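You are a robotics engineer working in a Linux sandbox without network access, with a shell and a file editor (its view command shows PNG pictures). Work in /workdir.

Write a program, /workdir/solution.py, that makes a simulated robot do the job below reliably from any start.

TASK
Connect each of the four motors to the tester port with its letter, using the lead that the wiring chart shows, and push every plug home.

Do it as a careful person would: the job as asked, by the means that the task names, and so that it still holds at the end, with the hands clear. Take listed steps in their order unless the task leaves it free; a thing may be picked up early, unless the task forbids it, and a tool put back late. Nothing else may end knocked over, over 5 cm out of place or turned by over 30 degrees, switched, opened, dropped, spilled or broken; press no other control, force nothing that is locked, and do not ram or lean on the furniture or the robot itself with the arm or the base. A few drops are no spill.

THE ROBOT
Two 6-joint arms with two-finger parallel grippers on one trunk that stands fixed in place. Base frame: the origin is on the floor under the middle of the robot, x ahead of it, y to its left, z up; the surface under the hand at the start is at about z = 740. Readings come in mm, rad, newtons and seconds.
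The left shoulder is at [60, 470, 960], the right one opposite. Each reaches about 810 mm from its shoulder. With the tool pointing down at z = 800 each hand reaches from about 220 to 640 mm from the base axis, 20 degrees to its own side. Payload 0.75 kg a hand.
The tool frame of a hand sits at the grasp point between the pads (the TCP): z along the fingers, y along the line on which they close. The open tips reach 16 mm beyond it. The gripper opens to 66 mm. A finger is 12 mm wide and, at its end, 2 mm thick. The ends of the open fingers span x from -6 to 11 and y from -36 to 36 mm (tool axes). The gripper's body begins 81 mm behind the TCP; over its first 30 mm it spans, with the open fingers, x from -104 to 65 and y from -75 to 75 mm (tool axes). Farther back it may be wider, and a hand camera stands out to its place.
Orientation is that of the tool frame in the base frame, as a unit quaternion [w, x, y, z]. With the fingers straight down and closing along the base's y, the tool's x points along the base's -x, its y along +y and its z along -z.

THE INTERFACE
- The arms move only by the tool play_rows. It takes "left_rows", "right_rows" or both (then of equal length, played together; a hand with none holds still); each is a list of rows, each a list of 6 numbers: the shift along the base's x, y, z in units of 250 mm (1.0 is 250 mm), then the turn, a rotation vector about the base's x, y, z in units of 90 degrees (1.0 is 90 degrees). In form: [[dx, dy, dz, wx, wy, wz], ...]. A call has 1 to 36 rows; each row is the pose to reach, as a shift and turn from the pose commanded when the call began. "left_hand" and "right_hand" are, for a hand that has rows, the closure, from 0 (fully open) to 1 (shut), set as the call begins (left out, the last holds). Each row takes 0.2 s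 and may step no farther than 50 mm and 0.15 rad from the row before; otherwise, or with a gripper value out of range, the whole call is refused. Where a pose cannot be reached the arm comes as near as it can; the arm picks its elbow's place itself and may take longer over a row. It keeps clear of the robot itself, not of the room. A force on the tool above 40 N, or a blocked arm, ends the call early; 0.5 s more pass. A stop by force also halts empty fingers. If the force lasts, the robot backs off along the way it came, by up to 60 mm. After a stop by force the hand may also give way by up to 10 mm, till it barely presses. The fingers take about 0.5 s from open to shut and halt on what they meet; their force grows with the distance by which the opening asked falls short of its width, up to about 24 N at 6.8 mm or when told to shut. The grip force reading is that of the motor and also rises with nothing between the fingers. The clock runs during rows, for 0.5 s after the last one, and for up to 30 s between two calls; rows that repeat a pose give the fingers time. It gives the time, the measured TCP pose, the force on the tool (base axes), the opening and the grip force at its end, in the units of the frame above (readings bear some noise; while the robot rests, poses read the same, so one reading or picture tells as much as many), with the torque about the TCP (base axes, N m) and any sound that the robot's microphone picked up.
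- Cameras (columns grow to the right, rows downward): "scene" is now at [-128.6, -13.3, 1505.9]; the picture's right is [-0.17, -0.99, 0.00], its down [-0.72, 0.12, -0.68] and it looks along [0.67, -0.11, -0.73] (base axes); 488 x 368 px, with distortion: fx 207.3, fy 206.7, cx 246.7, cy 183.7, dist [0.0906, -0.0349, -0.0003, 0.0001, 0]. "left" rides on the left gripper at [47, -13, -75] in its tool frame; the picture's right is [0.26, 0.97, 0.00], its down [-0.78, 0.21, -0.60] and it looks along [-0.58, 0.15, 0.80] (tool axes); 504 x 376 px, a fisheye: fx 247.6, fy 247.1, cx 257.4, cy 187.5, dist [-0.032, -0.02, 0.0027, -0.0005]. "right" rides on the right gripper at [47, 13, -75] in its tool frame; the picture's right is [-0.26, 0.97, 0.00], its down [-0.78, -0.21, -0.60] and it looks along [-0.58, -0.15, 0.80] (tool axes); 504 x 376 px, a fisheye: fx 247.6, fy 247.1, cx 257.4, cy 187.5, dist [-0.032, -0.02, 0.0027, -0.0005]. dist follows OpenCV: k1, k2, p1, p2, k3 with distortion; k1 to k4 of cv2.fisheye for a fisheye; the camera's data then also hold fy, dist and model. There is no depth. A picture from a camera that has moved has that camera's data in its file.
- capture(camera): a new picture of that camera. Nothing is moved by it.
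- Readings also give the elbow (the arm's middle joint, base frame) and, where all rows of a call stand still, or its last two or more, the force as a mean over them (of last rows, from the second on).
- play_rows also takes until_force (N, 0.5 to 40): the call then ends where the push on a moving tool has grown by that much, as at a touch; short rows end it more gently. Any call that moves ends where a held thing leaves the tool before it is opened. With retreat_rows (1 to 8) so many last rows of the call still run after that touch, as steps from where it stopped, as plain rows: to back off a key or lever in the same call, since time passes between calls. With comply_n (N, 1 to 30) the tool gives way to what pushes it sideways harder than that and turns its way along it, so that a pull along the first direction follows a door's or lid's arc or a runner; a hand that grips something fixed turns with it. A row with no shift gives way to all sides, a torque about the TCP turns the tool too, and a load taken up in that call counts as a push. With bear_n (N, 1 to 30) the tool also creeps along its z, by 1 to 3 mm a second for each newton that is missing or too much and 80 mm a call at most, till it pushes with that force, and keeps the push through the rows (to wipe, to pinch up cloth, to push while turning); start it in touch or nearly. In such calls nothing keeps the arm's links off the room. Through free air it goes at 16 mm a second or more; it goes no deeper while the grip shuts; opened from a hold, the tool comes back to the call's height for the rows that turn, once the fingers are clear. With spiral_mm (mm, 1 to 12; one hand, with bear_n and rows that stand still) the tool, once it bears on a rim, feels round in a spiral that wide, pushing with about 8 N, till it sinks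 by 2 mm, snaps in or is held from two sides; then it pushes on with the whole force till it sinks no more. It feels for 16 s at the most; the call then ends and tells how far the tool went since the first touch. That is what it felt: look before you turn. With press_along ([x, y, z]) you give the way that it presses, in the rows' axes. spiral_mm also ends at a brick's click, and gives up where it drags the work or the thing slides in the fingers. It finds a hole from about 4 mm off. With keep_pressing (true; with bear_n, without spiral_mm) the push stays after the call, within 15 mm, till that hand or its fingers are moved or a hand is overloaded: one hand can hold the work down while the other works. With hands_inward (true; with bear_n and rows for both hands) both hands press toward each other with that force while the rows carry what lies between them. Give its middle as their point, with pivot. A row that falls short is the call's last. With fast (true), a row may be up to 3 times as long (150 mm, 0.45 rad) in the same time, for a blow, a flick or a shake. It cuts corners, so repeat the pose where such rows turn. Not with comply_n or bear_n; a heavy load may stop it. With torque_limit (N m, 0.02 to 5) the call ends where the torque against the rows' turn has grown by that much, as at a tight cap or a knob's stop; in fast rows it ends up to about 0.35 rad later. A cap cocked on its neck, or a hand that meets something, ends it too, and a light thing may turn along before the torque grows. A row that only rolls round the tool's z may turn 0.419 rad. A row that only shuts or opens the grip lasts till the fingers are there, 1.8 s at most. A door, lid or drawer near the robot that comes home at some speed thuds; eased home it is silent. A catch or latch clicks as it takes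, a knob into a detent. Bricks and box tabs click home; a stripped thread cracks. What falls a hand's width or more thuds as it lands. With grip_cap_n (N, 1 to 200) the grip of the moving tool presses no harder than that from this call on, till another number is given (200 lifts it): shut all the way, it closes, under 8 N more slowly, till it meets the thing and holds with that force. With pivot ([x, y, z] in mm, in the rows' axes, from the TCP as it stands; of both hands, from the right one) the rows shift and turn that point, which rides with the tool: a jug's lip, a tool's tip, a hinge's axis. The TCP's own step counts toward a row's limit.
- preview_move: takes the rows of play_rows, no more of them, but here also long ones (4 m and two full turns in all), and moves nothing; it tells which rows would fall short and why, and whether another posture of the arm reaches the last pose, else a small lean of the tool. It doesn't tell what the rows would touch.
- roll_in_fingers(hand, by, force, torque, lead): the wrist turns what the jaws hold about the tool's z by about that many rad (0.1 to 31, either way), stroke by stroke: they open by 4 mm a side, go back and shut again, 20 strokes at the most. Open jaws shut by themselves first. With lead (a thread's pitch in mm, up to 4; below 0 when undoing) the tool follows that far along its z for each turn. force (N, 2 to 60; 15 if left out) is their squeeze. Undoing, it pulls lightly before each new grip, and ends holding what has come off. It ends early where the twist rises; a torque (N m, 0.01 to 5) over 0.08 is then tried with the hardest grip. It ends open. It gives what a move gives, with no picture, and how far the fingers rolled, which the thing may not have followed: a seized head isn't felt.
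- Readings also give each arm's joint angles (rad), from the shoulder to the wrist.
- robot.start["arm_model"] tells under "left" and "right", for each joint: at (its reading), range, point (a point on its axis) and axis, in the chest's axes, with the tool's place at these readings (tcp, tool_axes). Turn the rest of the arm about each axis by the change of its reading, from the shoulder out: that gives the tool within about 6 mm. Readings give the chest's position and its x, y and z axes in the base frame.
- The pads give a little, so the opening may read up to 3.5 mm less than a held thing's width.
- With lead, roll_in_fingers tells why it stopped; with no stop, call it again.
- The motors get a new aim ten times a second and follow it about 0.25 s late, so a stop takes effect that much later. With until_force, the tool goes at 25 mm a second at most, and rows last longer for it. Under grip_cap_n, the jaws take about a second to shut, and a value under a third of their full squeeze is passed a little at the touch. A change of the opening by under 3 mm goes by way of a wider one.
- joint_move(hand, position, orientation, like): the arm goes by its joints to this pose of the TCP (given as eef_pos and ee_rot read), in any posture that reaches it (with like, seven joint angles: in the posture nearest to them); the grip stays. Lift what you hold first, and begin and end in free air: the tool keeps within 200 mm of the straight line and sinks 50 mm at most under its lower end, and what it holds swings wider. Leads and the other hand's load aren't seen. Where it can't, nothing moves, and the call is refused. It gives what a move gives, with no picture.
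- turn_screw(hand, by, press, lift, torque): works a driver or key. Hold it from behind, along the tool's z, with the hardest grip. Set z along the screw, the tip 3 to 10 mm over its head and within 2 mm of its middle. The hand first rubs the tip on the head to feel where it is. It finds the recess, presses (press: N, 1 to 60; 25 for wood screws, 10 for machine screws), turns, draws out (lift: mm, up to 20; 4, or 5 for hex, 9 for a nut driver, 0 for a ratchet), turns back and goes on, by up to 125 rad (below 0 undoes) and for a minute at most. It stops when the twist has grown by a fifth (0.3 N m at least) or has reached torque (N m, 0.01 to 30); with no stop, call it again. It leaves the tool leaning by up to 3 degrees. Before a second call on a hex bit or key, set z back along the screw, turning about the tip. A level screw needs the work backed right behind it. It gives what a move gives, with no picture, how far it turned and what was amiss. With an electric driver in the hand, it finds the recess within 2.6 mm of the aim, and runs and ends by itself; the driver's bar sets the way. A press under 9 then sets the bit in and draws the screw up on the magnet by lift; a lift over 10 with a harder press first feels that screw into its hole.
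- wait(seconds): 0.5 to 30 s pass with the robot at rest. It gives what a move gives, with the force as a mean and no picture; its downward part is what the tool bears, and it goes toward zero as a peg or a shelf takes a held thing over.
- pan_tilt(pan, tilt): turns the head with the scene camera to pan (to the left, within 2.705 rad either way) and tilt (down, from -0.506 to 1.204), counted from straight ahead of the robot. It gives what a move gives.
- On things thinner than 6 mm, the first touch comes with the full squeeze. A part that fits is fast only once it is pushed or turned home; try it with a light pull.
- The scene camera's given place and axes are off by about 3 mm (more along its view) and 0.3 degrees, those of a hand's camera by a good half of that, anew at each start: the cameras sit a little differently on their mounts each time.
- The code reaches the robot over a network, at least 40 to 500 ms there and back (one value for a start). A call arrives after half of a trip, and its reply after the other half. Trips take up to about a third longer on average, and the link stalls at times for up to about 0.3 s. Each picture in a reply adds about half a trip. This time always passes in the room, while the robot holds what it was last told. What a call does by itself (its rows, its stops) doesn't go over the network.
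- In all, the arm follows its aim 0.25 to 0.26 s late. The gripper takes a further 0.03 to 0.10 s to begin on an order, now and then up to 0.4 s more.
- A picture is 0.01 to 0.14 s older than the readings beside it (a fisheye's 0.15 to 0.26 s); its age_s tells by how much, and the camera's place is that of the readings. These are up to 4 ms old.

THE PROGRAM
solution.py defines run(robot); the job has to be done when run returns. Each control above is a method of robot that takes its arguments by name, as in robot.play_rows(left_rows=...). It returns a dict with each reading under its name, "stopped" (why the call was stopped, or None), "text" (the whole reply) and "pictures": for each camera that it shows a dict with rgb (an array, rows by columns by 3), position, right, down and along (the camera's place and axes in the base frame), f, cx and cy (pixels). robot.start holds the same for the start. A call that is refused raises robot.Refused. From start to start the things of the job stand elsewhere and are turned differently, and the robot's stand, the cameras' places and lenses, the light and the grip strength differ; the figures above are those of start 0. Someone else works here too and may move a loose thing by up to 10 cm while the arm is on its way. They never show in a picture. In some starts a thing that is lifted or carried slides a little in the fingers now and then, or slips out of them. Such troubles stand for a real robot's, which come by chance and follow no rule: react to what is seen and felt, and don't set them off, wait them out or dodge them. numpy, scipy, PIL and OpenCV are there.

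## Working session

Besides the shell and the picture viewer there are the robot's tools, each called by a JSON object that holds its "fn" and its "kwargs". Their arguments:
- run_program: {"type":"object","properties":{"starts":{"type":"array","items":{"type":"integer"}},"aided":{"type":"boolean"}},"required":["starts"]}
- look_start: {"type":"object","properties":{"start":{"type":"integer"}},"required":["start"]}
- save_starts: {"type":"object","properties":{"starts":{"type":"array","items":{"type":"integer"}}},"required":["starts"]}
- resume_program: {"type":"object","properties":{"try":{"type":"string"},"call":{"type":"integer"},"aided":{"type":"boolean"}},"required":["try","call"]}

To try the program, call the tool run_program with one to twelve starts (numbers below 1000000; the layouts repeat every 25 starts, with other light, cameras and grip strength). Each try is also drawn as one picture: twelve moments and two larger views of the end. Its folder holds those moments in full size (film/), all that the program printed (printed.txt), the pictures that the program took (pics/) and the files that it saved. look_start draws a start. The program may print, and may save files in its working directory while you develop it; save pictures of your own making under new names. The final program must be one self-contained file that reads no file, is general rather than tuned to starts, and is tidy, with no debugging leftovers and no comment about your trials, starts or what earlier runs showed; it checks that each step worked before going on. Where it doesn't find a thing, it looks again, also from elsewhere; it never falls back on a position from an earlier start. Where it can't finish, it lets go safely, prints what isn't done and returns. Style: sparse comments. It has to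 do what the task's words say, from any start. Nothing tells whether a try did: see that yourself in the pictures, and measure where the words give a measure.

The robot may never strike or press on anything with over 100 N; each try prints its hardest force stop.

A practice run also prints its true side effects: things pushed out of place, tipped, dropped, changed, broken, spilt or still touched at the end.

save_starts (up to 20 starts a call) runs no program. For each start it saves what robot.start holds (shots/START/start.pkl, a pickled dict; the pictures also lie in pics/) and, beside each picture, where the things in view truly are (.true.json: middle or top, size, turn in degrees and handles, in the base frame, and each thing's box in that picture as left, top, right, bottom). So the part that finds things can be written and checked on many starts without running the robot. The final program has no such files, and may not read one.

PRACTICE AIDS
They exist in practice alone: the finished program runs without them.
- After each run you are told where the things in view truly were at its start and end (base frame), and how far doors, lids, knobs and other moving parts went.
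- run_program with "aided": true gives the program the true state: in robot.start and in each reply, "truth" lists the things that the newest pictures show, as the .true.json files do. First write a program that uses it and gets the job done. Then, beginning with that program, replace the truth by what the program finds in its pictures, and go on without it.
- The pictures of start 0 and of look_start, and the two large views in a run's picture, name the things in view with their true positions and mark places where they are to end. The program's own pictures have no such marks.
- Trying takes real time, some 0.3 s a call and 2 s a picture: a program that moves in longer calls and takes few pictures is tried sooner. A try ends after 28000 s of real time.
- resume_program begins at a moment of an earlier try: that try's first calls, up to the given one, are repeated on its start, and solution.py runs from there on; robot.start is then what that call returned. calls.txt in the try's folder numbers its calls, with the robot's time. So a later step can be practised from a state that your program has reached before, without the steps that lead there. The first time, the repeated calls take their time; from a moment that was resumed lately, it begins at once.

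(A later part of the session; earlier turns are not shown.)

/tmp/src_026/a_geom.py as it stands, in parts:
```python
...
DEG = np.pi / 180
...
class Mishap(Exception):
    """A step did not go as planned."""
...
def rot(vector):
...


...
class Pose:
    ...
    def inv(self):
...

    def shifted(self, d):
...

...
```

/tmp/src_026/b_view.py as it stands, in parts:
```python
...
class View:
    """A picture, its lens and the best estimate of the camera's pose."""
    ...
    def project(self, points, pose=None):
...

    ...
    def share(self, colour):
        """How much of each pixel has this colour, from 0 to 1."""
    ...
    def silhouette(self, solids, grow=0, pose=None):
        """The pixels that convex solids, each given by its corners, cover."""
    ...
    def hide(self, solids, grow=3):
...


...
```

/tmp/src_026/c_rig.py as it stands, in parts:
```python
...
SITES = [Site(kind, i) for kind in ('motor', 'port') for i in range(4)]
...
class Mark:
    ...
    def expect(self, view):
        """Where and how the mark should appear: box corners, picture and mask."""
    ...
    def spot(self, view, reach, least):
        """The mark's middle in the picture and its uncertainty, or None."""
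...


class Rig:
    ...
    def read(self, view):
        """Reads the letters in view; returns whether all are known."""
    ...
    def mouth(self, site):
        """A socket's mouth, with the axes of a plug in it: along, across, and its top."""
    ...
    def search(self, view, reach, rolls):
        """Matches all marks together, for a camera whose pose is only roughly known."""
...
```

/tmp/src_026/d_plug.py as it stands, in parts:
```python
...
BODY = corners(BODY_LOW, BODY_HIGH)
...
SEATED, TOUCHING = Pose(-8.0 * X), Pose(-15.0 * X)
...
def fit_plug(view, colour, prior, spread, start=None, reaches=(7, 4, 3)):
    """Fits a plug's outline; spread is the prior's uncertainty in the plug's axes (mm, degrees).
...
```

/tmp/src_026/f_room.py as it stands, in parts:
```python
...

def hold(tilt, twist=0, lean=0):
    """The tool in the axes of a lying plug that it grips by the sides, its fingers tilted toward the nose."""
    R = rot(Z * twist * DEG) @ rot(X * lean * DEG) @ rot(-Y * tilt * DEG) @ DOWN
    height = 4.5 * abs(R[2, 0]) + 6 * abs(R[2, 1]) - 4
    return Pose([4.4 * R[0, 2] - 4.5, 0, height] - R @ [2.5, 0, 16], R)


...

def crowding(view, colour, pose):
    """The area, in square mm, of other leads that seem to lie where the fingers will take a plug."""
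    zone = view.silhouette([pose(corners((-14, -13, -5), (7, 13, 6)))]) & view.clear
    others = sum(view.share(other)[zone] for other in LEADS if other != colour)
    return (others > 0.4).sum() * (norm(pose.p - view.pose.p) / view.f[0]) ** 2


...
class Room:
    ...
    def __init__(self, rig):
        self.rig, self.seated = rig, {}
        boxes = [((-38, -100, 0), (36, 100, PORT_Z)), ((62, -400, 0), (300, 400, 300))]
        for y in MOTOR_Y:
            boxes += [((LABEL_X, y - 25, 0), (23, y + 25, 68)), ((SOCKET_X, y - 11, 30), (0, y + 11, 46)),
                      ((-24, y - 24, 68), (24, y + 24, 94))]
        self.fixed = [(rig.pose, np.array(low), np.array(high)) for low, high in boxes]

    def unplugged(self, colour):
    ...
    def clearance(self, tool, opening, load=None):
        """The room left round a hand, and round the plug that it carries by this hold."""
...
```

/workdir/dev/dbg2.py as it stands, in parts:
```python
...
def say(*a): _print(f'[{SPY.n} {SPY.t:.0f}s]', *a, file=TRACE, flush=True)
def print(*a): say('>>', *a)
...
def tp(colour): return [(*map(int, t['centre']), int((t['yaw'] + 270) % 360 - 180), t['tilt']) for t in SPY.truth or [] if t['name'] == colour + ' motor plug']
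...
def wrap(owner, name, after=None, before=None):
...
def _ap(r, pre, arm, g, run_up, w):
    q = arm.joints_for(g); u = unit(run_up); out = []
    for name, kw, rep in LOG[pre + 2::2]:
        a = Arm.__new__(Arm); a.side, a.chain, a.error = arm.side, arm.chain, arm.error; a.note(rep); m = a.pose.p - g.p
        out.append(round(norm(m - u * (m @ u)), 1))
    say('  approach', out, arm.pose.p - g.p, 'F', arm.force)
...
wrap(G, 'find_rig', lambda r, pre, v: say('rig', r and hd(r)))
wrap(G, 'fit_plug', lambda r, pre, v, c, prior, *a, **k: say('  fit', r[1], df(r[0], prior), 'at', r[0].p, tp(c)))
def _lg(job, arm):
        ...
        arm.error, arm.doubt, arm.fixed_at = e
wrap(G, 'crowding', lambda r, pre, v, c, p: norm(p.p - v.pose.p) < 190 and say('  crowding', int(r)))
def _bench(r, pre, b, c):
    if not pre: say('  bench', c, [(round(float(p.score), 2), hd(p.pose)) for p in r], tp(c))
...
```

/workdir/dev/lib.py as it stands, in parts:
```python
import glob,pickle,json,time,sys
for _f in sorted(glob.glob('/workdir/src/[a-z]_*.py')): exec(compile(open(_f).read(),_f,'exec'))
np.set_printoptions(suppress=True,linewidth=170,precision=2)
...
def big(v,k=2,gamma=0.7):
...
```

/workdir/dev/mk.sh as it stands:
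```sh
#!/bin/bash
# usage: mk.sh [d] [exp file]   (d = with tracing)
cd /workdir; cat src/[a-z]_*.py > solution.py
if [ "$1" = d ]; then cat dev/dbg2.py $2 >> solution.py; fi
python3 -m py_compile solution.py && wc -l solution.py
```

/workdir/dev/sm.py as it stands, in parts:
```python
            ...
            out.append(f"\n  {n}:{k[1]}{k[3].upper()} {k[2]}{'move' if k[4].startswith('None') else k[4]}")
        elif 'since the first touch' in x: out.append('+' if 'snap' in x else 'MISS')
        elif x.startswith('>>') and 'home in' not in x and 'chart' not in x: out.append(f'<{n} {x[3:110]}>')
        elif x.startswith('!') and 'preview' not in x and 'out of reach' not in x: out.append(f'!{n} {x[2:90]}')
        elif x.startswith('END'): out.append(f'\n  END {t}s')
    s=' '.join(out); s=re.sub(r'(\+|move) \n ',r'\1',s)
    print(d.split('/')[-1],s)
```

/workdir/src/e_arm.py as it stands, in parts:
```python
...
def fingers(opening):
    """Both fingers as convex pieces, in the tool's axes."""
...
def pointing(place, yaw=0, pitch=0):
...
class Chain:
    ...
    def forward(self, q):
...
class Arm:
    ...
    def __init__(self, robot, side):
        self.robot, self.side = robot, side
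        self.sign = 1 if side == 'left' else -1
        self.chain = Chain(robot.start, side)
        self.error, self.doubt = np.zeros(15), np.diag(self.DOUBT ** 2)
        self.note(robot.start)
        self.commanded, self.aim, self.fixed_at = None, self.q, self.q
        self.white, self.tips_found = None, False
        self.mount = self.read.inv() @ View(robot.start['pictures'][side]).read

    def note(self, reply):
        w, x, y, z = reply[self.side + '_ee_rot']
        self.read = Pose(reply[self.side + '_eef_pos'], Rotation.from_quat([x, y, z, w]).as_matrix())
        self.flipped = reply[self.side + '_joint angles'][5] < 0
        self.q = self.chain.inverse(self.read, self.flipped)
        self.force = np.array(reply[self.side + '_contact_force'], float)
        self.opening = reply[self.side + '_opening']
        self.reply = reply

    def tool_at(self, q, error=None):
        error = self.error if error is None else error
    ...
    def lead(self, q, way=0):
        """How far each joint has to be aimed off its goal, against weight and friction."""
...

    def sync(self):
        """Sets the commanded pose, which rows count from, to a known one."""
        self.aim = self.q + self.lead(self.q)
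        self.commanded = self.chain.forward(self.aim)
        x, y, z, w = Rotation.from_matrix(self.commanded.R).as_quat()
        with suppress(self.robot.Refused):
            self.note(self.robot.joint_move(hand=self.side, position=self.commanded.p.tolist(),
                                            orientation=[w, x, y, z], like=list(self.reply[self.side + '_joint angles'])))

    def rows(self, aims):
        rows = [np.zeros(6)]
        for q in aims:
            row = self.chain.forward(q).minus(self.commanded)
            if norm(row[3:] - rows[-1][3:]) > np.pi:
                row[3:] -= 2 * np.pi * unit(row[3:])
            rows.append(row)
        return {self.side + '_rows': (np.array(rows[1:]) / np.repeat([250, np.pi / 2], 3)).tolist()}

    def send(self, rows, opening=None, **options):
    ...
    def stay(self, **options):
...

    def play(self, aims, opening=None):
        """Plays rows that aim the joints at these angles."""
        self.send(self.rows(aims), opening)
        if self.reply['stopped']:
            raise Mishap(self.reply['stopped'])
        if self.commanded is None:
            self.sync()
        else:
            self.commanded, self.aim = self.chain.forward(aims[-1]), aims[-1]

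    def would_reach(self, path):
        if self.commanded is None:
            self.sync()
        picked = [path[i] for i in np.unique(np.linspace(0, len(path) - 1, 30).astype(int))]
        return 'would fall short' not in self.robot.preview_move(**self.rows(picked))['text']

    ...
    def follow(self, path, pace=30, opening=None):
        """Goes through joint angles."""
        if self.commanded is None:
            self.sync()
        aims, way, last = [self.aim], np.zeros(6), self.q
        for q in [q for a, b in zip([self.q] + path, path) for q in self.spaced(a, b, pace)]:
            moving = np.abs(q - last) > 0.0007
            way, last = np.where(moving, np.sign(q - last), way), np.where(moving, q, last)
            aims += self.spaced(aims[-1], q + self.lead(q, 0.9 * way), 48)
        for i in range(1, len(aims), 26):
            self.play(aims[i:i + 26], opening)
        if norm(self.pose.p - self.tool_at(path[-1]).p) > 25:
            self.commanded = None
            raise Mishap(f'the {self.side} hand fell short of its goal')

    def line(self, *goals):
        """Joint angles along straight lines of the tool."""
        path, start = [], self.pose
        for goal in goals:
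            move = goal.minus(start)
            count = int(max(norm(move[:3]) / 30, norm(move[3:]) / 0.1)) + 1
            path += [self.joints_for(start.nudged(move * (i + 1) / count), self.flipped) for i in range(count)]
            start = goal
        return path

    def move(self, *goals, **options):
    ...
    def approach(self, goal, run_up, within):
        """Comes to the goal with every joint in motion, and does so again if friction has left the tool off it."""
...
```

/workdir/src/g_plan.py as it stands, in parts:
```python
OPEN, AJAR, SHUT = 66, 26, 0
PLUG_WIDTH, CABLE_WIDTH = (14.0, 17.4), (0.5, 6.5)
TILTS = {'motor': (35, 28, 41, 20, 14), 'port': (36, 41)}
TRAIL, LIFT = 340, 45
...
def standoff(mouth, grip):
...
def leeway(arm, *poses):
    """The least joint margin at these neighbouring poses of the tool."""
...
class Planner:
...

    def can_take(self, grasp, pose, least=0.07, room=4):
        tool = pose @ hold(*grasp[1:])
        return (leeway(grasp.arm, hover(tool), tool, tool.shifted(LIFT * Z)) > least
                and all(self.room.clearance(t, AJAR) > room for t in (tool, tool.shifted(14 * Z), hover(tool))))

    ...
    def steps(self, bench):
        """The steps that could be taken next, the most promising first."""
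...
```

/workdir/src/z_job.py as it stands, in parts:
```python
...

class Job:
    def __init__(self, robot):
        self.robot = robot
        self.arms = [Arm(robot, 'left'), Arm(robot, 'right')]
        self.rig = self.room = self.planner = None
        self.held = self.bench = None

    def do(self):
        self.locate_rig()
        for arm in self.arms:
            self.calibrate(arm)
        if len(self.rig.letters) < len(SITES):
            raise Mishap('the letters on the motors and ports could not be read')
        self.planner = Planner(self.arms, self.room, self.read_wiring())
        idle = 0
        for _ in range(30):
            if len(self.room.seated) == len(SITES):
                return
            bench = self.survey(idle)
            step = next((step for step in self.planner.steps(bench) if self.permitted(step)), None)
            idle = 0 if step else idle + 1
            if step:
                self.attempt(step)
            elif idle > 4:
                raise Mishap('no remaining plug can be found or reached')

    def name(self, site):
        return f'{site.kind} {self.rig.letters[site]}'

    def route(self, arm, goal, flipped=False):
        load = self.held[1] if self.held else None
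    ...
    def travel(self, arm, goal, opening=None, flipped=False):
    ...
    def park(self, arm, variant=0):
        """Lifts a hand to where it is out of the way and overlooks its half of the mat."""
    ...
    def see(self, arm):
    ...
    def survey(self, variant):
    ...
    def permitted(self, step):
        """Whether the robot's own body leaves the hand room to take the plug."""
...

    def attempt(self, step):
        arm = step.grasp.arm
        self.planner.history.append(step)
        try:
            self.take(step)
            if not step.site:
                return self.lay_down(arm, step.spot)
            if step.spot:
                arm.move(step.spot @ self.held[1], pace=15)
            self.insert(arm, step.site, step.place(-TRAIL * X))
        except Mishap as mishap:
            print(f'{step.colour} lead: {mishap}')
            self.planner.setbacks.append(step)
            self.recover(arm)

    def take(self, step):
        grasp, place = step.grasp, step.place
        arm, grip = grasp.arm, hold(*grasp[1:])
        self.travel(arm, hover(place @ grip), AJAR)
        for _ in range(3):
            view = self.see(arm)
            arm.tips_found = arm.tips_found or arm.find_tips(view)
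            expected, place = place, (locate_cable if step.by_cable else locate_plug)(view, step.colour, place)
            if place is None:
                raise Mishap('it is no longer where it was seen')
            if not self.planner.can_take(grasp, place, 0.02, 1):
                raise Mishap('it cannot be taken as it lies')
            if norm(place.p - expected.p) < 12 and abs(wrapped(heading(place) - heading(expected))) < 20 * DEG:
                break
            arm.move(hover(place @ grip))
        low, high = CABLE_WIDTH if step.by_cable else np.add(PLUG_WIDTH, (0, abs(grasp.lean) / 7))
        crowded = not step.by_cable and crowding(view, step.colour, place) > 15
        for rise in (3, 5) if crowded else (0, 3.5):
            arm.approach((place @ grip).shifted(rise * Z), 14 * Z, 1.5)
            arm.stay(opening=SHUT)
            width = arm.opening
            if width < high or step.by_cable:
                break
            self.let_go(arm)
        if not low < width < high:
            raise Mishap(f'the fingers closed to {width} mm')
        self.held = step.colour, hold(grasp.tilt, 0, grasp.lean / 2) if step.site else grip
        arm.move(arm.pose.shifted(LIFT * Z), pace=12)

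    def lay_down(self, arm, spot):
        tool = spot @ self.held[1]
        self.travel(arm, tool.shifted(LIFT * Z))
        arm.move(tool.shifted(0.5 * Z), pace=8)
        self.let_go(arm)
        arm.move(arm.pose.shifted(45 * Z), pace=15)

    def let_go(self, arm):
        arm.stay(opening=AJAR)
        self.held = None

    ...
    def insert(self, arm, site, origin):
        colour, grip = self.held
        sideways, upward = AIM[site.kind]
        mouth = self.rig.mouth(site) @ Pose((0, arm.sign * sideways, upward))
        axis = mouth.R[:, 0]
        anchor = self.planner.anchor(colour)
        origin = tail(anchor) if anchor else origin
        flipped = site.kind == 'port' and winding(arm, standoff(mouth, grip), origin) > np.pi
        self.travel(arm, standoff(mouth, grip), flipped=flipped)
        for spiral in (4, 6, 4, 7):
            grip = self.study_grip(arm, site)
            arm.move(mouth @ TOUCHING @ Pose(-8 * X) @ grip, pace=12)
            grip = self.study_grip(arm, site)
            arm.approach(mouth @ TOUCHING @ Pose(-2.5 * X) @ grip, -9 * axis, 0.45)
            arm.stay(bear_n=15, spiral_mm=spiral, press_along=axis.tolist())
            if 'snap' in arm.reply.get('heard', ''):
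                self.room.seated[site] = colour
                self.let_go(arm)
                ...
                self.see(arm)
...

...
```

```bash
cd /workdir; cat > dev/ed.py <<'E'
def sub(f,a,b,n=1):
    f='/workdir/src/'+f+'.py'; s=open(f).read(); assert s.count(a)>=1,(f,a); open(f,'w').write(s.replace(a,b) if n==0 else s.replace(a,b,n))
def between(f,a,b,new):
    f='/workdir/src/'+f+'.py'; s=open(f).read(); i=s.index(a); j=s.index(b,i) if b else len(s); open(f,'w').write(s[:i]+new+s[j:])
E
python3 - <<'E'
exec(open('/workdir/dev/ed.py').read())
f='e_arm'
between(f,"    def sync(self):","    def rows(",'''    def hop(self, q):
        """Goes by the joints; this also sets the commanded pose, which rows count from, to a known one."""
        self.aim = q + self.lead(q)
        self.commanded = self.chain.forward(self.aim)
        x, y, z, w = Rotation.from_matrix(self.commanded.R).as_quat()
        self.note(self.robot.joint_move(hand=self.side, position=self.commanded.p.tolist(), orientation=[w, x, y, z],
                                        like=np.insert(q, 2, 0).tolist()))

    def sync(self):
        if self.commanded is None:
            with suppress(self.robot.Refused):
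                self.hop(self.q)

''')
between(f,"    def play(self","    def would_reach",'''    def play(self, aims, opening=None):
        """Plays rows that aim the joints at these angles."""
        self.send(self.rows(aims), opening)
        if self.reply['stopped']:
            raise Mishap(self.reply['stopped'])
        if self.commanded:
            self.commanded, self.aim = self.chain.forward(aims[-1]), aims[-1]
        self.sync()

''')
sub(f,"        if self.commanded is None:\n            self.sync()\n        picked","        self.sync()\n        picked")
sub(f,'''        """Goes through joint angles."""
        if self.commanded is None:
            self.sync()
''','''        """Goes through joint angles."""
        self.sync()
        if (path[-1][4] < 0) != self.flipped:
            path = self.flip(path, pace, opening)
''')
sub(f,"    def line(self, *goals):",'''    def flip(self, path, pace, opening):
        """Follows a path past its straight wrist, which rows cannot pass, and returns the rest of it."""
        bends = [q[4] * np.sign(path[-1][4]) for q in path]
        if before := [q for q, bend in zip(path, bends) if bend < -0.15]:
            self.follow(before, pace, opening)
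        after = [q for q, bend in zip(path, bends) if bend > 0.15]
        try:
            self.hop(after[0])
        except self.robot.Refused as refusal:
            self.commanded = None
            raise Mishap(str(refusal)) from refusal
        return after

    def line(self, *goals):''')
sub(f,"        self.reply = reply\n","        self.reply = reply\n        self.heard_pop |= 'pop' in reply.get('heard', '')\n")
sub(f,"        self.note(robot.start)\n","        self.heard_pop = False\n        self.note(robot.start)\n")
f='f_room'
sub(f,"Pose([4.4 * R[0, 2] - 4.5, 0, height]","Pose([R[0, 2] - 4.5, 0, height]")
sub(f,"        self.fixed = [(rig.pose, np.array(low), np.array(high)) for low, high in boxes]\n","        self.fixed = [(rig.pose, *np.array(box)) for box in boxes] + [(Pose((0, 0, 0)), *DECK)]\n")
sub(f,"\n\ndef hold(","DECK = np.array([(-300, -700, 0), (174, 700, 838)])\n\n\ndef hold(")
sub(f,"def crowding(",'''def stand_out(view, colour, home):
    """How far a plug stands out of its socket; infinite if it is not seen there."""
    pose, length = fit_plug(view, colour, home, (4, 0.5, 0.5, 2, 2, 2))
    zone = view.silhouette([pose(BODY)]) & view.clear
    if length < 30 or zone.sum() < 40 or view.share(colour)[zone].mean() < 0.4:
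        return np.inf
    return -home.inv()(pose.p)[0]


def crowding(''')
f='g_plan'
sub(f,"least=0.07, room=4)","least=0.07, room=7)")
f='z_job'
sub(f,"grasp, place, 0.02, 1)","grasp, place, 0.02, 3.5)")
sub(f,"        self.held = self.bench = None\n","        self.held = self.bench = None\n        self.grasps, self.rechecked = {}, []\n")
between(f,"        idle = 0\n","    def name(",'''        idle = 0
        for _ in range(50):
            if len(self.room.seated) == len(SITES) or any(arm.heard_pop for arm in self.arms):
                if self.inspect() and len(self.room.seated) == len(SITES):
                    return
                continue
            bench = self.survey(idle)
            step = next((step for step in self.planner.steps(bench) if self.permitted(step)), None)
            idle = 0 if step else idle + 1
            if step:
                self.attempt(step)
            elif idle > 4:
                raise Mishap('no remaining plug can be found or reached')
        raise Mishap('too many tries have failed')

''')
between(f,"    def attempt(self","    def take(",'''    def attempt(self, step):
        arm = step.grasp.arm
        self.planner.history.append(step)
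        try:
            flat = self.take(step)
            if not step.site:
                return self.lay_down(arm, step.spot if flat else self.tipped(arm, step.spot))
            if step.spot:
                arm.move(step.spot @ self.held[1], pace=15)
            self.insert(arm, step.site, step.place(-TRAIL * X))
            self.grasps[step.site] = arm, hold(step.grasp.tilt)
            self.make_sure(step.site)
        except Mishap as mishap:
            print(f'{step.colour} lead: {mishap}')
            self.planner.setbacks.append(step)
            self.recover(arm, step.place)

''')
sub(f,"    def take(self, step):\n",'''    def take(self, step):
        """Grips and lifts a plug or its cable; tells whether a plug is held by its narrow sides."""
''')
sub(f,'''        if not low < width < high:
            raise Mishap(f'the fingers closed to {width} mm')
''','''        rolled = not (step.site or step.by_cable or crowded) and ROLLED_WIDTH[0] < width < ROLLED_WIDTH[1]
        if not (low < width < high or rolled):
            raise Mishap(f'the fingers closed to {width} mm')
''')
sub(f,"        arm.move(arm.pose.shifted(LIFT * Z), pace=12)\n",'''        arm.move(arm.pose.shifted(LIFT * Z), pace=12)
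        return low < width < high

    def tipped(self, arm, spot):
        """A way to put down a plug that lay on its edge so that it falls flat."""
        grip, way = self.held[1], (-1) ** len(self.planner.history)
        for lean in way * np.array([45, -45, 37, -37, 25, -25]) * DEG:
            tipped = spot.shifted(5 * Z) @ Pose(0 * X, rot(X * lean))
            if leeway(arm, tipped @ grip, (tipped @ grip).shifted(LIFT * Z)) > 0.05 and self.room.clearance(tipped @ grip, AJAR) > 3:
                return tipped
        return spot
''')
between(f,"            arm.stay(bear_n=15",None,'''            self.push(arm, site, spiral)
            if 'snap' in arm.reply.get('heard', ''):
                self.room.seated[site] = colour
                return self.back_off(arm)
            arm.move(arm.pose.shifted(-15 * axis), standoff(mouth, grip), pace=10)
        raise Mishap(f'the plug did not go into {self.name(site)}')

    def push(self, arm, site, spiral):
        arm.stay(bear_n=15, spiral_mm=spiral, press_along=self.rig.mouth(site).R[:, 0].tolist())

    def back_off(self, arm):
        self.let_go(arm)
        arm.move(arm.pose @ Pose(-45 * Z), pace=12)

    def make_sure(self, site):
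        """With the open hand close behind a plug: pushes it home if it stands out, then leaves its cable's loop."""
        (arm, grip), colour, home = self.grasps[site], self.room.seated[site], self.rig.mouth(site) @ SEATED
        for tolerance in (PROUD, 2 * PROUD):
            out = stand_out(self.see(arm), colour, home)
            if not tolerance < out < 8:
                break
            tool = home @ Pose(-out * X) @ grip
            arm.approach(tool, -14 * tool.R[:, 2], 1.0)
            arm.stay(opening=SHUT)
            if PLUG_WIDTH[0] < arm.opening < PLUG_WIDTH[1]:
                self.push(arm, site, 2)
                arm.sync()
            self.back_off(arm)
        arm.move(arm.pose @ Pose(-55 * Z), pace=20)

    def measure_seats(self):
        """How far each plug that was pushed home now stands out, by the view that is kindest to it."""
        out = dict.fromkeys(self.room.seated, np.inf)
        for (x, y, z, pitch), arm in product([(-150, 110, 150, 35), (-120, 190, 170, 25), (-160, 30, 140, 40)], self.arms):
            sites = [site for site in out if out[site] > PROUD and (site.index < 2) == (arm.sign > 0)]
            goal = self.rig.pose @ pointing((x, arm.sign * y, z), 0, pitch)
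            if sites and leeway(arm, goal) > 0.1:
                self.travel(arm, goal, OPEN)
                view = self.see(arm)
                for site in sites:
                    out[site] = min(out[site], stand_out(view, self.room.seated[site], self.rig.mouth(site) @ SEATED))
                self.park(arm)
        return out

    def inspect(self):
        """Sees to plugs that a cable has tugged at; tells whether all were found home."""
        for arm in self.arms:
            self.park(arm)
            arm.heard_pop = False
        amiss = {site: out for site, out in self.measure_seats().items() if out > PROUD * (1 + self.rechecked.count(site))}
        for site, out in amiss.items():
            print(f'{self.room.seated[site]} lead: no longer home in {self.name(site)}')
            if out > 8:
                del self.room.seated[site]
                continue
            self.rechecked.append(site)
            arm, grip = self.grasps[site]
            behind = self.rig.mouth(site) @ SEATED @ grip @ Pose(-45 * Z)
            try:
                self.travel(arm, behind @ Pose(-55 * Z), AJAR)
                arm.move(behind, pace=15)
                self.make_sure(site)
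                self.park(arm)
            except Mishap as mishap:
                print(f'at {self.name(site)}: {mishap}')
                self.recover(arm)
        return not amiss

    def recover(self, arm, place=None):
        """Lays what the hand still holds back where it was taken, and lifts the hand clear."""
        for _ in range(3):
            try:
                if self.held and arm.opening > 0.8:
                    self.lay_down(arm, place)
                else:
                    self.let_go(arm)
                    arm.move((arm.pose @ Pose(-20 * Z)).shifted(20 * Z), pace=12)
                return self.park(arm)
            except Mishap as mishap:
                print(f'while backing out: {mishap}')
        self.held = None

    def report(self):
        seated = self.room.seated if self.room else {}
        for site in SITES if self.planner else []:
            print(f'{self.name(site)}:', f'{seated[site]} lead' if site in seated else 'NOT connected')
        if not self.planner:
            print('no motor is connected')


def run(robot):
    job = Job(robot)
    try:
        job.do()
    except Mishap as mishap:
        print(f'stopping: {mishap}')
    for arm in job.arms:
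        with suppress(Mishap):
            job.park(arm)
    job.report()
''')
sub(f,"\n\nclass Job:","PROUD = 1.5\n\n\nclass Job:")
sub('g_plan',"PLUG_WIDTH, CABLE_WIDTH = (14.0, 17.4), (0.5, 6.5)","PLUG_WIDTH, ROLLED_WIDTH, CABLE_WIDTH = (14.0, 17.4), (9.0, 21.5), (0.5, 6.5)")
s=open('/workdir/dev/dbg2.py').read()
s=s.replace("def _bench(","wrap(G, 'stand_out', lambda r, pre, v, c, h: say('  out', c, h.p.round(), round(r, 1), tp(c)))\ndef _bench(")
s=s.replace("wrap(G, 'fit_plug', lambda r, pre, v, c, prior, *a, **k: say(","wrap(G, 'fit_plug', lambda r, pre, v, c, prior, sp, *a, **k: sp[1] > 0.6 and say(")
s=s[:s.index('def _lg')]+s[s.index("wrap(G, 'crowding'"):]
open('/workdir/dev/dbg2.py','w').write(s)
s=open('/workdir/dev/sm.py').read()
s=s.replace("'home in' not in x and 'chart' not in x","'chart' not in x and not re.match(r'>> (motor|port) .: \\w+ lead',x)")
s=s.replace("        elif 'since the first touch' in x: out.append('+' if 'snap' in x else 'MISS')","        elif 'since the first touch' in x: out.append('+' if 'snap' in x else 'PUSH' if last.startswith('stay') else 'MISS')")
s=s.replace("        elif x.startswith('END')","        elif x.startswith('END')").replace("    s=' '.join(out)","        last=x\n    s=' '.join(out)").replace("    out=[]\n","    out=[]; last=''\n")
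open('/workdir/dev/sm.py','w').write(s)
E
sed -n 1,8p src/f_room.py; dev/mk.sh d
```

```text
HOUSING = np.vstack([lattice((-27, -75, -111), (27, 75, -81), 15), lattice((35, -30, -100), (70, 30, -68), 15),
                     lattice((-104, -30, -150), (-45, 30, -108), 20), lattice((-45, -45, -240), (45, 45, -111), 30)])
FINGER_SKIN = np.array([(x, y, z) for z in [*range(16, -30, -4), *range(-30, -82, -10)]
                        for x0, x1, *ys in [[np.interp(-z, -FINGER[:, 0], column) for column in FINGER.T[1:]]]
                        for x in np.linspace(x0, x1, 4) for y in ys])
DECK = np.array([(-300, -700, 0), (174, 700, 838)])


1716 solution.py
```

{"fn": "run_program", "kwargs": {"starts": [2,3,4,5,8,9], "aided": true}}

```text
start 2: the program ran to its end; ended at 66 s after 31 calls; force stops 0; side effects: none; picture: runs/032_start2/film.png
truly, at the start (base frame, mm): blue motor lead middle [262.0, 82.0, 743.0]; blue motor plug middle [242.0, 273.0, 746.0], turned 6.0 degrees; blue motor plug middle [282.0, -109.0, 746.0], turned -174.0 degrees; red motor lead middle [319.0, 52.0, 743.0]; red motor plug middle [280.0, 240.0, 746.0], turned 12.0 degrees; red motor plug middle [358.0, -136.0, 746.0], turned -168.0 degrees; yellow motor lead middle [411.0, -79.0, 743.0]; yellow motor plug middle [383.0, 111.0, 746.0], turned 8.0 degrees; yellow motor plug middle [439.0, -269.0, 746.0], turned -172.0 degrees; green motor lead middle [450.0, -19.0, 743.0]; green motor plug middle [452.0, 172.0, 746.0], turned 0.0 degrees; green motor plug middle [449.0, -212.0, 746.0], turned 180.0 degrees
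truly, at the end (base frame, mm): blue motor lead middle [262.0, 82.0, 743.0]; blue motor plug middle [242.0, 273.0, 746.0], turned 6.0 degrees; blue motor plug middle [282.0, -109.0, 746.0], turned -174.0 degrees; red motor lead middle [319.0, 52.0, 743.0]; red motor plug middle [280.0, 240.0, 746.0], turned 12.0 degrees; red motor plug middle [358.0, -136.0, 746.0], turned -168.0 degrees; yellow motor lead middle [411.0, -79.0, 743.0]; yellow motor plug middle [383.0, 111.0, 746.0], turned 8.0 degrees; yellow motor plug middle [439.0, -269.0, 746.0], turned -172.0 degrees; green motor lead middle [450.0, -19.0, 743.0]; green motor plug middle [452.0, 172.0, 746.0], turned 0.0 degrees; green motor plug middle [449.0, -212.0, 746.0], turned 180.0 degrees; control board middle [455.0, -385.0, 750.0], turned -93.0 degrees; fan bridge middle [305.0, -420.0, 750.0], turned -87.0 degrees; towel tray middle [440.0, 505.0, 752.0], turned -90.0 degrees; wiring chart middle [747.0, -28.0, 873.0], turned -87.0 degrees
CRASH

start 3: the program ran to its end; ended at 71 s after 33 calls; force stops 0; side effects: none; picture: runs/032_start3/film.png
truly, at the start (base frame, mm): blue motor lead middle [279.0, -135.0, 743.0]; blue motor plug middle [297.0, 56.0, 746.0], turned -2.0 degrees; blue motor plug middle [246.0, -324.0, 746.0], turned 169.0 degrees; red motor lead middle [462.0, -47.0, 743.0]; red motor plug middle [448.0, 145.0, 746.0], turned 4.0 degrees; red motor plug middle [464.0, -238.0, 746.0], turned 178.0 degrees; yellow motor lead middle [347.0, -7.0, 743.0]; yellow motor plug middle [303.0, 180.0, 746.0], turned 13.0 degrees; yellow motor plug middle [390.0, -194.0, 746.0], turned -167.0 degrees; green motor lead middle [460.0, 28.0, 744.0];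 green motor plug middle [488.0, 217.0, 746.0], turned -4.0 degrees; green motor plug middle [429.0, -161.0, 746.0], turned 174.0 degrees; control board middle [455.0, -435.0, 750.0], turned -93.0 degrees; fan bridge middle [305.0, -470.0, 750.0], turned -87.0 degrees
truly, at the end (base frame, mm): blue motor lead middle [279.0, -135.0, 743.0]; blue motor plug middle [297.0, 56.0, 746.0], turned -2.0 degrees; blue motor plug middle [246.0, -324.0, 746.0], turned 169.0 degrees; red motor lead middle [462.0, -47.0, 743.0]; red motor plug middle [448.0, 145.0, 746.0], turned 4.0 degrees; red motor plug middle [464.0, -238.0, 746.0], turned 178.0 degrees; yellow motor lead middle [347.0, -7.0, 743.0]; yellow motor plug middle [303.0, 180.0, 746.0], turned 13.0 degrees; yellow motor plug middle [390.0, -194.0, 746.0], turned -167.0 degrees; green motor lead middle [460.0, 28.0, 744.0]; green motor plug middle [488.0, 217.0, 746.0], turned -4.0 degrees; green motor plug middle [429.0, -161.0, 746.0], turned 174.0 degrees; towel tray middle [440.0, 455.0, 752.0], turned -90.0 degrees; control board middle [455.0, -435.0, 750.0], turned -93.0 degrees; fan bridge middle [305.0, -470.0, 750.0], turned -87.0 degrees; wiring chart middle [744.0, -74.0, 873.0], turned -80.0 degrees
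CRASH

start 4: the program ran to its end; ended at 63 s after 31 calls; force stops 0; side effects: wr red lead is still touched; picture: runs/032_start4/film.png
truly, at the start (base frame, mm): blue motor lead middle [302.0, -139.0, 743.0]; blue motor plug middle [364.0, 43.0, 746.0], turned -19.0 degrees; blue motor plug middle [239.0, -320.0, 746.0], turned 161.0 degrees; red motor lead middle [349.0, 32.0, 743.0]; red motor plug middle [349.0, 224.0, 746.0], turned 0.0 degrees; red motor plug middle [349.0, -160.0, 746.0], turned 180.0 degrees; yellow motor lead middle [383.0, -108.0, 744.0]; yellow motor plug middle [418.0, 80.0, 746.0], turned -14.0 degrees; yellow motor plug middle [360.0, -299.0, 746.0], turned 174.0 degrees; green motor lead middle [397.0, -38.0, 743.0]; green motor plug middle [368.0, 151.0, 746.0], turned 4.0 degrees; green motor plug middle [425.0, -228.0, 746.0], turned -174.0 degrees; towel tray middle [440.0, 455.0, 752.0], turned -90.0 degrees; fan bridge middle [305.0, -470.0, 750.0], turned -87.0 degrees; control board middle [455.0, -435.0, 750.0], turned -93.0 degrees
truly, at the end (base frame, mm): blue motor lead middle [302.0, -139.0, 743.0]; blue motor plug middle [364.0, 43.0, 746.0], turned -19.0 degrees; blue motor plug middle [239.0, -320.0, 746.0], turned 161.0 degrees; red motor lead middle [349.0, 32.0, 743.0]; red motor plug middle [349.0, 224.0, 746.0], turned 0.0 degrees; red motor plug middle [349.0, -160.0, 746.0], turned 180.0 degrees; yellow motor lead middle [383.0, -108.0, 744.0]; yellow motor plug middle [418.0, 80.0, 746.0], turned -14.0 degrees; yellow motor plug middle [360.0, -299.0, 746.0], turned 174.0 degrees; green motor lead middle [397.0, -38.0, 743.0]; green motor plug middle [368.0, 151.0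, 746.0], turned 4.0 degrees; green motor plug middle [425.0, -228.0, 746.0], turned -174.0 degrees; control board middle [455.0, -435.0, 750.0], turned -93.0 degrees; towel tray middle [440.0, 455.0, 752.0], turned -90.0 degrees; fan bridge middle [305.0, -470.0, 750.0], turned -87.0 degrees; wiring chart middle [741.0, -86.0, 873.0], turned -80.0 degrees
CRASH

start 5: the program ran to its end; ended at 77 s after 31 calls; force stops 0; side effects: none; picture: runs/032_start5/film.png
truly, at the start (base frame, mm): blue motor lead middle [261.0, -2.0, 743.0]; blue motor plug middle [259.0, 190.0, 746.0], turned 0.0 degrees; blue motor plug middle [262.0, -194.0, 746.0], turned -180.0 degrees; red motor lead middle [339.0, 15.0, 743.0]; red motor plug middle [326.0, 207.0, 746.0], turned 5.0 degrees; red motor plug middle [348.0, -176.0, 746.0], turned -178.0 degrees; yellow motor lead middle [371.0, -73.0, 743.0]; yellow motor plug middle [388.0, 118.0, 746.0], turned -5.0 degrees; yellow motor plug middle [354.0, -264.0, 746.0], turned 174.0 degrees; green motor lead middle [449.0, -84.0, 743.0]; green motor plug middle [479.0, 105.0, 746.0], turned -9.0 degrees; green motor plug middle [418.0, -274.0, 746.0], turned 171.0 degrees; wiring chart middle [713.0, -140.0, 873.0], turned -96.0 degrees
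truly, at the end (base frame, mm): blue motor lead middle [261.0, -2.0, 743.0]; blue motor plug middle [259.0, 190.0, 746.0], turned 0.0 degrees; blue motor plug middle [262.0, -194.0, 746.0], turned -180.0 degrees; red motor lead middle [339.0, 15.0, 743.0]; red motor plug middle [326.0, 207.0, 746.0], turned 5.0 degrees; red motor plug middle [348.0, -176.0, 746.0], turned -178.0 degrees; yellow motor lead middle [371.0, -73.0, 743.0]; yellow motor plug middle [388.0, 118.0, 746.0], turned -5.0 degrees; yellow motor plug middle [354.0, -264.0, 746.0], turned 174.0 degrees; green motor lead middle [449.0, -84.0, 743.0]; green motor plug middle [479.0, 105.0, 746.0], turned -9.0 degrees; green motor plug middle [418.0, -274.0, 746.0], turned 171.0 degrees; control board middle [455.0, -435.0, 750.0], turned -93.0 degrees; fan bridge middle [305.0, -470.0, 750.0], turned -87.0 degrees; wiring chart middle [713.0, -140.0, 873.0], turned -96.0 degrees; towel tray middle [440.0, 455.0, 752.0], turned -90.0 degrees
CRASH

start 8: the program ran to its end; ended at 64 s after 31 calls; force stops 0; side effects: none; picture: runs/032_start8/film.png
truly, at the start (base frame, mm): blue motor lead middle [281.0, -62.0, 743.0]; blue motor plug middle [244.0, 126.0, 746.0], turned 11.0 degrees; blue motor plug middle [318.0, -250.0, 746.0], turned -169.0 degrees; red motor lead middle [325.0, 81.0, 743.0]; red motor plug middle [296.0, 271.0, 746.0], turned 9.0 degrees; red motor plug middle [354.0, -108.0, 746.0], turned -171.0 degrees; yellow motor lead middle [456.0, -18.0, 743.0]; yellow motor plug middle [409.0, 168.0, 746.0], turned 15.0 degrees; yellow motor plug middle [506.0, -203.0, 746.0], turned -162.0 degrees; green motor lead middle [470.0, 58.0, 743.0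]; green motor plug middle [452.0, 249.0, 746.0], turned 6.0 degrees; green motor plug middle [492.0, -133.0, 746.0], turned -171.0 degrees; fan bridge middle [305.0, -420.0, 750.0], turned -87.0 degrees; control board middle [455.0, -385.0, 750.0], turned -93.0 degrees; towel tray middle [440.0, 505.0, 752.0], turned -90.0 degrees; wiring chart middle [701.0, -59.0, 873.0], turned -87.0 degrees
truly, at the end (base frame, mm): blue motor lead middle [281.0, -62.0, 743.0]; blue motor plug middle [244.0, 126.0, 746.0], turned 11.0 degrees; blue motor plug middle [318.0, -250.0, 746.0], turned -169.0 degrees; red motor lead middle [325.0, 81.0, 743.0]; red motor plug middle [296.0, 271.0, 746.0], turned 9.0 degrees; red motor plug middle [354.0, -108.0, 746.0], turned -171.0 degrees; yellow motor lead middle [456.0, -18.0, 743.0]; yellow motor plug middle [409.0, 168.0, 746.0], turned 15.0 degrees; yellow motor plug middle [506.0, -203.0, 746.0], turned -162.0 degrees; green motor lead middle [470.0, 58.0, 743.0]; green motor plug middle [452.0, 249.0, 746.0], turned 6.0 degrees; green motor plug middle [492.0, -133.0, 746.0], turned -171.0 degrees; towel tray middle [440.0, 505.0, 752.0], turned -90.0 degrees; control board middle [455.0, -385.0, 750.0], turned -93.0 degrees; fan bridge middle [305.0, -420.0, 750.0], turned -87.0 degrees; wiring chart middle [701.0, -59.0, 873.0], turned -87.0 degrees
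CRASH

start 9: the program ran to its end; ended at 34 s after 18 calls; force stops 0; side effects: none; picture: runs/032_start9/film.png
truly, at the start (base frame, mm): blue motor lead middle [295.0, -180.0, 743.0]; blue motor plug middle [275.0, 11.0, 746.0], turned 6.0 degrees; blue motor plug middle [314.0, -371.0, 746.0], turned -174.0 degrees; red motor lead middle [389.0, 26.0, 744.0]; red motor plug middle [321.0, 205.0, 746.0], turned 14.0 degrees; red motor plug middle [484.0, -139.0, 750.0], turned -145.0 degrees; yellow motor lead middle [481.0, -169.0, 743.0]; yellow motor plug middle [487.0, 23.0, 746.0], turned -2.0 degrees; yellow motor plug middle [474.0, -361.0, 746.0], turned 179.0 degrees; green motor lead middle [462.0, -94.0, 743.0]; green motor plug middle [435.0, 96.0, 746.0], turned 7.0 degrees; green motor plug middle [513.0, -277.0, 746.0], turned -156.0 degrees; towel tray middle [440.0, 355.0, 752.0], turned -90.0 degrees; control board middle [455.0, -535.0, 750.0], turned -93.0 degrees; fan bridge middle [305.0, -570.0, 750.0], turned -87.0 degrees
truly, at the end (base frame, mm): blue motor lead middle [295.0, -180.0, 743.0]; blue motor plug middle [275.0, 11.0, 746.0], turned 6.0 degrees; blue motor plug middle [314.0, -371.0, 746.0], turned -174.0 degrees; red motor lead middle [389.0, 26.0, 744.0]; red motor plug middle [321.0, 205.0, 746.0], turned 14.0 degrees; red motor plug middle [484.0, -139.0, 750.0], turned -145.0 degrees; yellow motor lead middle [481.0, -169.0, 743.0]; yellow motor plug middle [487.0, 23.0, 746.0], turned -2.0 degrees; yellow motor plug middle [474.0, -361.0, 746.0], turned 179.0 degrees; green motor lead middle [462.0, -94.0, 743.0]; green motor plug middle [435.0, 96.0, 746.0], turned 7.0 degrees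; green motor plug middle [513.0, -277.0, 746.0], turned -156.0 degrees; towel tray middle [440.0, 355.0, 752.0], turned -90.0 degrees; control board middle [455.0, -535.0, 750.0], turned -93.0 degrees; fan bridge middle [305.0, -570.0, 750.0], turned -87.0 degrees; wiring chart middle [733.0, -133.0, 873.0], turned -84.0 degrees
```

```bash
cd /workdir; python3 dev/sm.py 032
```

```text
032_start2 
  26:gL motor Y AttributeError: 'Arm' object has no attribute 'heard_pop' 
  END 66s
032_start3 
  28:gL move AttributeError: 'Arm' object has no attribute 'heard_pop' 
  END 71s
032_start4 
  26:gL motor Y AttributeError: 'Arm' object has no attribute 'heard_pop' 
  END 63s
032_start5 
  26:gL motor Y AttributeError: 'Arm' object has no attribute 'heard_pop' 
  END 77s
032_start8 
  26:gL motor Y AttributeError: 'Arm' object has no attribute 'heard_pop' 
  END 64s
032_start9 <17 stopping: the left camera does not recognise the rig> <18 no motor is connected> 
  END 34s
```

```bash
cd /workdir; sed -i 's/a = Arm.__new__(Arm); a.side/a = Arm.__new__(Arm); a.heard_pop = False; a.side/' dev/dbg2.py; cut -c1-200 runs/032_start9/trace.txt; sed -n 76,218p src/c_rig.py; ls runs/032_start9/pics
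```

```text
[6 12s] rig [536, -113, 740, 0]
[8 18s]   fix left 0 [0. 0. 0. 0. 0. 0.]
[10 20s]   fix left 0 [0. 0. 0. 0. 0. 0.]
[12 23s]   fix left 0 [0. 0. 0. 0. 0. 0.]
[14 25s]   fix left 0 [0. 0. 0. 0. 0. 0.]
[16 28s]   fix left 0 [0. 0. 0. 0. 0. 0.]
[17 32s] >> stopping: the left camera does not recognise the rig
[18 34s] >> no motor is connected
[18 34s] END cpu 2
        if mask.sum() < max(40, min(0.5 * whole, 600)) or image[mask].std() < 0.15:
            return None
        return low, high, image, mask

    def scores(self, view, reach):
        expected = self.expect(view)
        if expected is None:
            return None
        low, high, image, mask = expected
        return correlate(cut(view.grey, low - reach, high + reach), image, mask)

    def spot(self, view, reach, least):
        """The mark's middle in the picture and its uncertainty, or None."""
        scores = self.scores(view, reach)
        best = None if scores is None else summit(scores, least)
        return best and (view.project(self.pose.p) + best[0], 0.15 + 4 * (1 - best[1]))


class Rig:
    LEVEL = np.array([-Y, X, Z]).T
    UPRIGHT = np.array([-Y, Z, -X]).T

    def __init__(self, pose):
        self.pose = pose
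        self.letters, self.evidence = {}, {site: np.zeros(4) for site in SITES}
        hole = rectangle(13.8, 6.8)
        port, socket = pattern(0, rectangle(23, 17), hole), pattern(1, hole)
        self.marks = []
        for i in range(4):
            self.add('port', i, (0, PORT_Y[i], PORT_Z), self.LEVEL, (30, 24), port)
            self.add('socket', i, (SOCKET_X, MOTOR_Y[i], SOCKET_Z), self.UPRIGHT, (20.5, 14.5), socket)
        self.mat = pose([(x, y, 0) for x in range(-300, -45, 8) for y in range(-330, 290, 8)])

    def add(self, kind, index, place, axes, size, texture):
        self.marks.append(Mark(kind, index, self.pose @ Pose(place, axes), size, texture))

    def lettering(self, site, letter):
        """The marks that this letter would make at a port or a motor."""
        kind, i = site
        if kind == 'port':
            specs = [('port letter', (-25.4, PORT_Y[i], PORT_Z), self.LEVEL, (28, 24), 0, (19.6, 20))]
        else:
            specs = [('head label', (LABEL_X, MOTOR_Y[i], 57), self.UPRIGHT, (18.5, 17), 1, (13.5, 14.2)),
                     ('foot label', (LABEL_X, MOTOR_Y[i], 16), self.UPRIGHT, (23, 18), 1, (14.5, 15.2))]
        return [Mark(name, i, self.pose @ Pose(place, axes), size, pattern(ground, glyph(letter, *type_size)))
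                for name, place, axes, size, ground, type_size in specs]

    def read(self, view):
        """Reads the letters in view; returns whether all are known."""
        for site in SITES:
            for marks in zip(*(self.lettering(site, letter) for letter in LETTERS)):
                maps = [mark.scores(view, 2) for mark in marks]
                if all(m is not None for m in maps):
                    self.evidence[site] = max(self.evidence[site], np.max(maps, (1, 2)), key=distinctness)
        for sites in (SITES[:4], SITES[4:]):
            if sites[0] not in self.letters:
                for site, letter in zip(sites, assign([self.evidence[site] for site in sites])):
                    self.name(site, letter)
        return len(self.letters) == len(SITES)

    def name(self, site, letter):
        self.letters[site] = letter
        self.marks += self.lettering(site, letter)

    def site(self, kind, letter):
        return next(site for site in SITES if site.kind == kind and self.letters[site] == letter)

    def mouth(self, site):
        """A socket's mouth, with the axes of a plug in it: along, across, and its top."""
        kind, i = site
        if kind == 'port':
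            return self.pose @ Pose((0, PORT_Y[i], PORT_Z), np.array([-Z, -Y, -X]).T)
        return self.pose @ Pose((SOCKET_X, MOTOR_Y[i], SOCKET_Z))

    def search(self, view, reach, rolls):
        """Matches all marks together, for a camera whose pose is only roughly known."""
        start, best = view.pose, (0, [])
        for roll in rolls:
            view.pose = start @ Pose((0, 0, 0), rot(Z * roll * DEG))
            maps = [(m, np.maximum(s, 0) ** 3) for m in self.marks if (s := m.scores(view, reach)) is not None]
            if not maps:
                continue
            total = cv2.GaussianBlur(sum(cv2.dilate(s, np.ones((5, 5))) for _, s in maps), (0, 0), 1)
            if total.max() > best[0]:
                low = np.array(cv2.minMaxLoc(total)[3]) - 4
                peaks = [(m, cv2.minMaxLoc(cut(s, low, low + 9))) for m, s in maps]
                best = total.max(), [(m, view.project(m.pose.p) + low + peak[3] - reach, 1.5)
                                     for m, peak in peaks if peak[1] > 0.65 ** 3]
        view.pose = start
        return best[1]

    def sightings(self, view, reach, least):
        return [(m, *seen) for m in self.marks if (seen := m.spot(view, reach, least))]


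def find_rig(view):
    """The rig's pose from the orange flags on its motors, or None."""
    pitch = 3.0
    xs, ys = np.arange(380, 700, pitch), np.arange(-520, 520, pitch)
    grid = np.dstack([*np.meshgrid(xs, ys), np.full((len(ys), len(xs)), TABLE + FLAG_Z)])
    orange = cv2.GaussianBlur(view.sample(view.share('orange'), view.project(grid)), (0, 0), 6 / pitch)
    peaks = (orange == cv2.dilate(orange, np.ones((11, 11)))) & (orange > 0.12)
    flags, best = grid[peaks][np.argsort(-orange[peaks])[:10], :2], (np.inf, None)
    for four in combinations(sorted(flags, key=lambda flag: -flag[1]), 4):
        middle = np.mean(four, 0)
        along = unit(np.array(MOTOR_Y) @ (four - middle))
        miss = np.abs(four - middle - np.outer(MOTOR_Y, along)).max()
        if miss < min(12, best[0]):
            best = miss, Pose((*middle, TABLE), rot(Z * np.arctan2(-along[0], along[1])))
    return best[1]


def read_chart(view, rig):
    """For each coloured bar of the chart in view, how well each letter fits the motor's box at its left end."""
    board = rig.pose @ Pose((172, 0, 133), rot(Y * 30 * DEG) @ Rig.UPRIGHT)
    across, up = np.meshgrid(np.arange(-380, 200), np.arange(200, -200, -1))
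    uv = view.project(board(np.dstack([across, up, 0 * up])))
    clear = view.sample(view.clear, uv) > 0.99
    bars = {}
    for colour in LEADS:
        mask = np.uint8((view.sample(view.share(colour), uv) > 0.5) & clear)
        count, labels, stats, _ = cv2.connectedComponentsWithStats(cv2.morphologyEx(mask, cv2.MORPH_OPEN, np.ones((5, 9))))
        long = [i for i in range(1, count) if stats[i, 2] > 36 and 6 < stats[i, 4] / stats[i, 2] < 22]
        if long:
            rows, columns = np.nonzero(labels == min(long, key=lambda i: stats[i, 0]))
            slope = np.polyfit(columns, rows, 1)
            left = np.percentile(columns, 1)
            bars[colour] = np.array([left, np.polyval(slope, left)]), slope[0]
    if len(bars) < 3:
        return {}
    ends = np.array(sorted((end for end, _ in bars.values()), key=lambda end: end[1]))
    row = min(np.diff(ends, axis=0), key=norm) / 63
    along = unit([1, np.median([slope for _, slope in bars.values()])]) * norm(row)
    grey, scores = view.sample(view.grey, uv), {}
    letters = [cv2.GaussianBlur(pattern(0, glyph(letter, 16.5, 18.5)), (0, 0), 1.3 * TEXELS)
               [::-TEXELS, ::TEXELS][6:-6, 8:-8] for letter in LETTERS]
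    for colour, (end, _) in bars.items():
        warp = np.c_[along, row, end - 39 * along - 28 * row]
        box = cv2.warpAffine(grey, warp, (41, 41), flags=cv2.WARP_INVERSE_MAP | cv2.INTER_LINEAR)
        scores[colour] = np.array([correlate(box, letter, letter > -1).max() for letter in letters])
    return scores


000_left.json
000_left.png
000_right.json
000_right.png
000_scene.json
000_scene.png
008_scene.json
008_scene.png
011_left.json
011_left.png
013_left.json
013_left.png
016_left.json
016_left.png
018_left.json
018_left.png
020_left.json
020_left.png
```

```bash
cd /workdir; cat > dev/t38.py <<'E'
exec(open('/workdir/dev/lib.py').read())
m=sys.modules['solmod']=types.ModuleType('solmod')
d='/workdir/runs/032_start9/'
LOG=pickle.load(open(d+'log.pkl','rb')); V=pickle.load(open(d+'views.pkl','rb'))
rig=Rig(Pose((536,-113,740))); ims=[]
for n,side,cp,cR,tp,tR,op,white in V[:4]:
    v=View(LOG[n][2]['pictures'][side]); v.pose=Pose(cp,cR); v.white=white; v.hide([Pose(tp,tR)(p) for p in fingers(op)])
    im=big(v,1.6)
    for mk in rig.marks:
        uv=v.project(mk.pose.p)*1.6; ok=mk.expect(v) is not None
        cv2.circle(im,tuple(np.int32(uv)),4,(0,255,0) if ok else (0,0,255),1)
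    print(n,[(len(rig.search(v,r,ro))) for r,ro in ((45,(-6,-3,0,3,6)),(70,(-9,-6,-3,0,3,6,9)))], sum(mk.expect(v) is not None for mk in rig.marks))
    ims.append(im[::-1,::-1])
cv2.imwrite('/tmp/c.png',np.vstack([np.hstack(ims[:2]),np.hstack(ims[2:])]))
E
python3 dev/t38.py
```

```text
8 [5, 5] 6
10 [4, 4] 4
12 [3, 3] 4
14 [1, 1] 2
```

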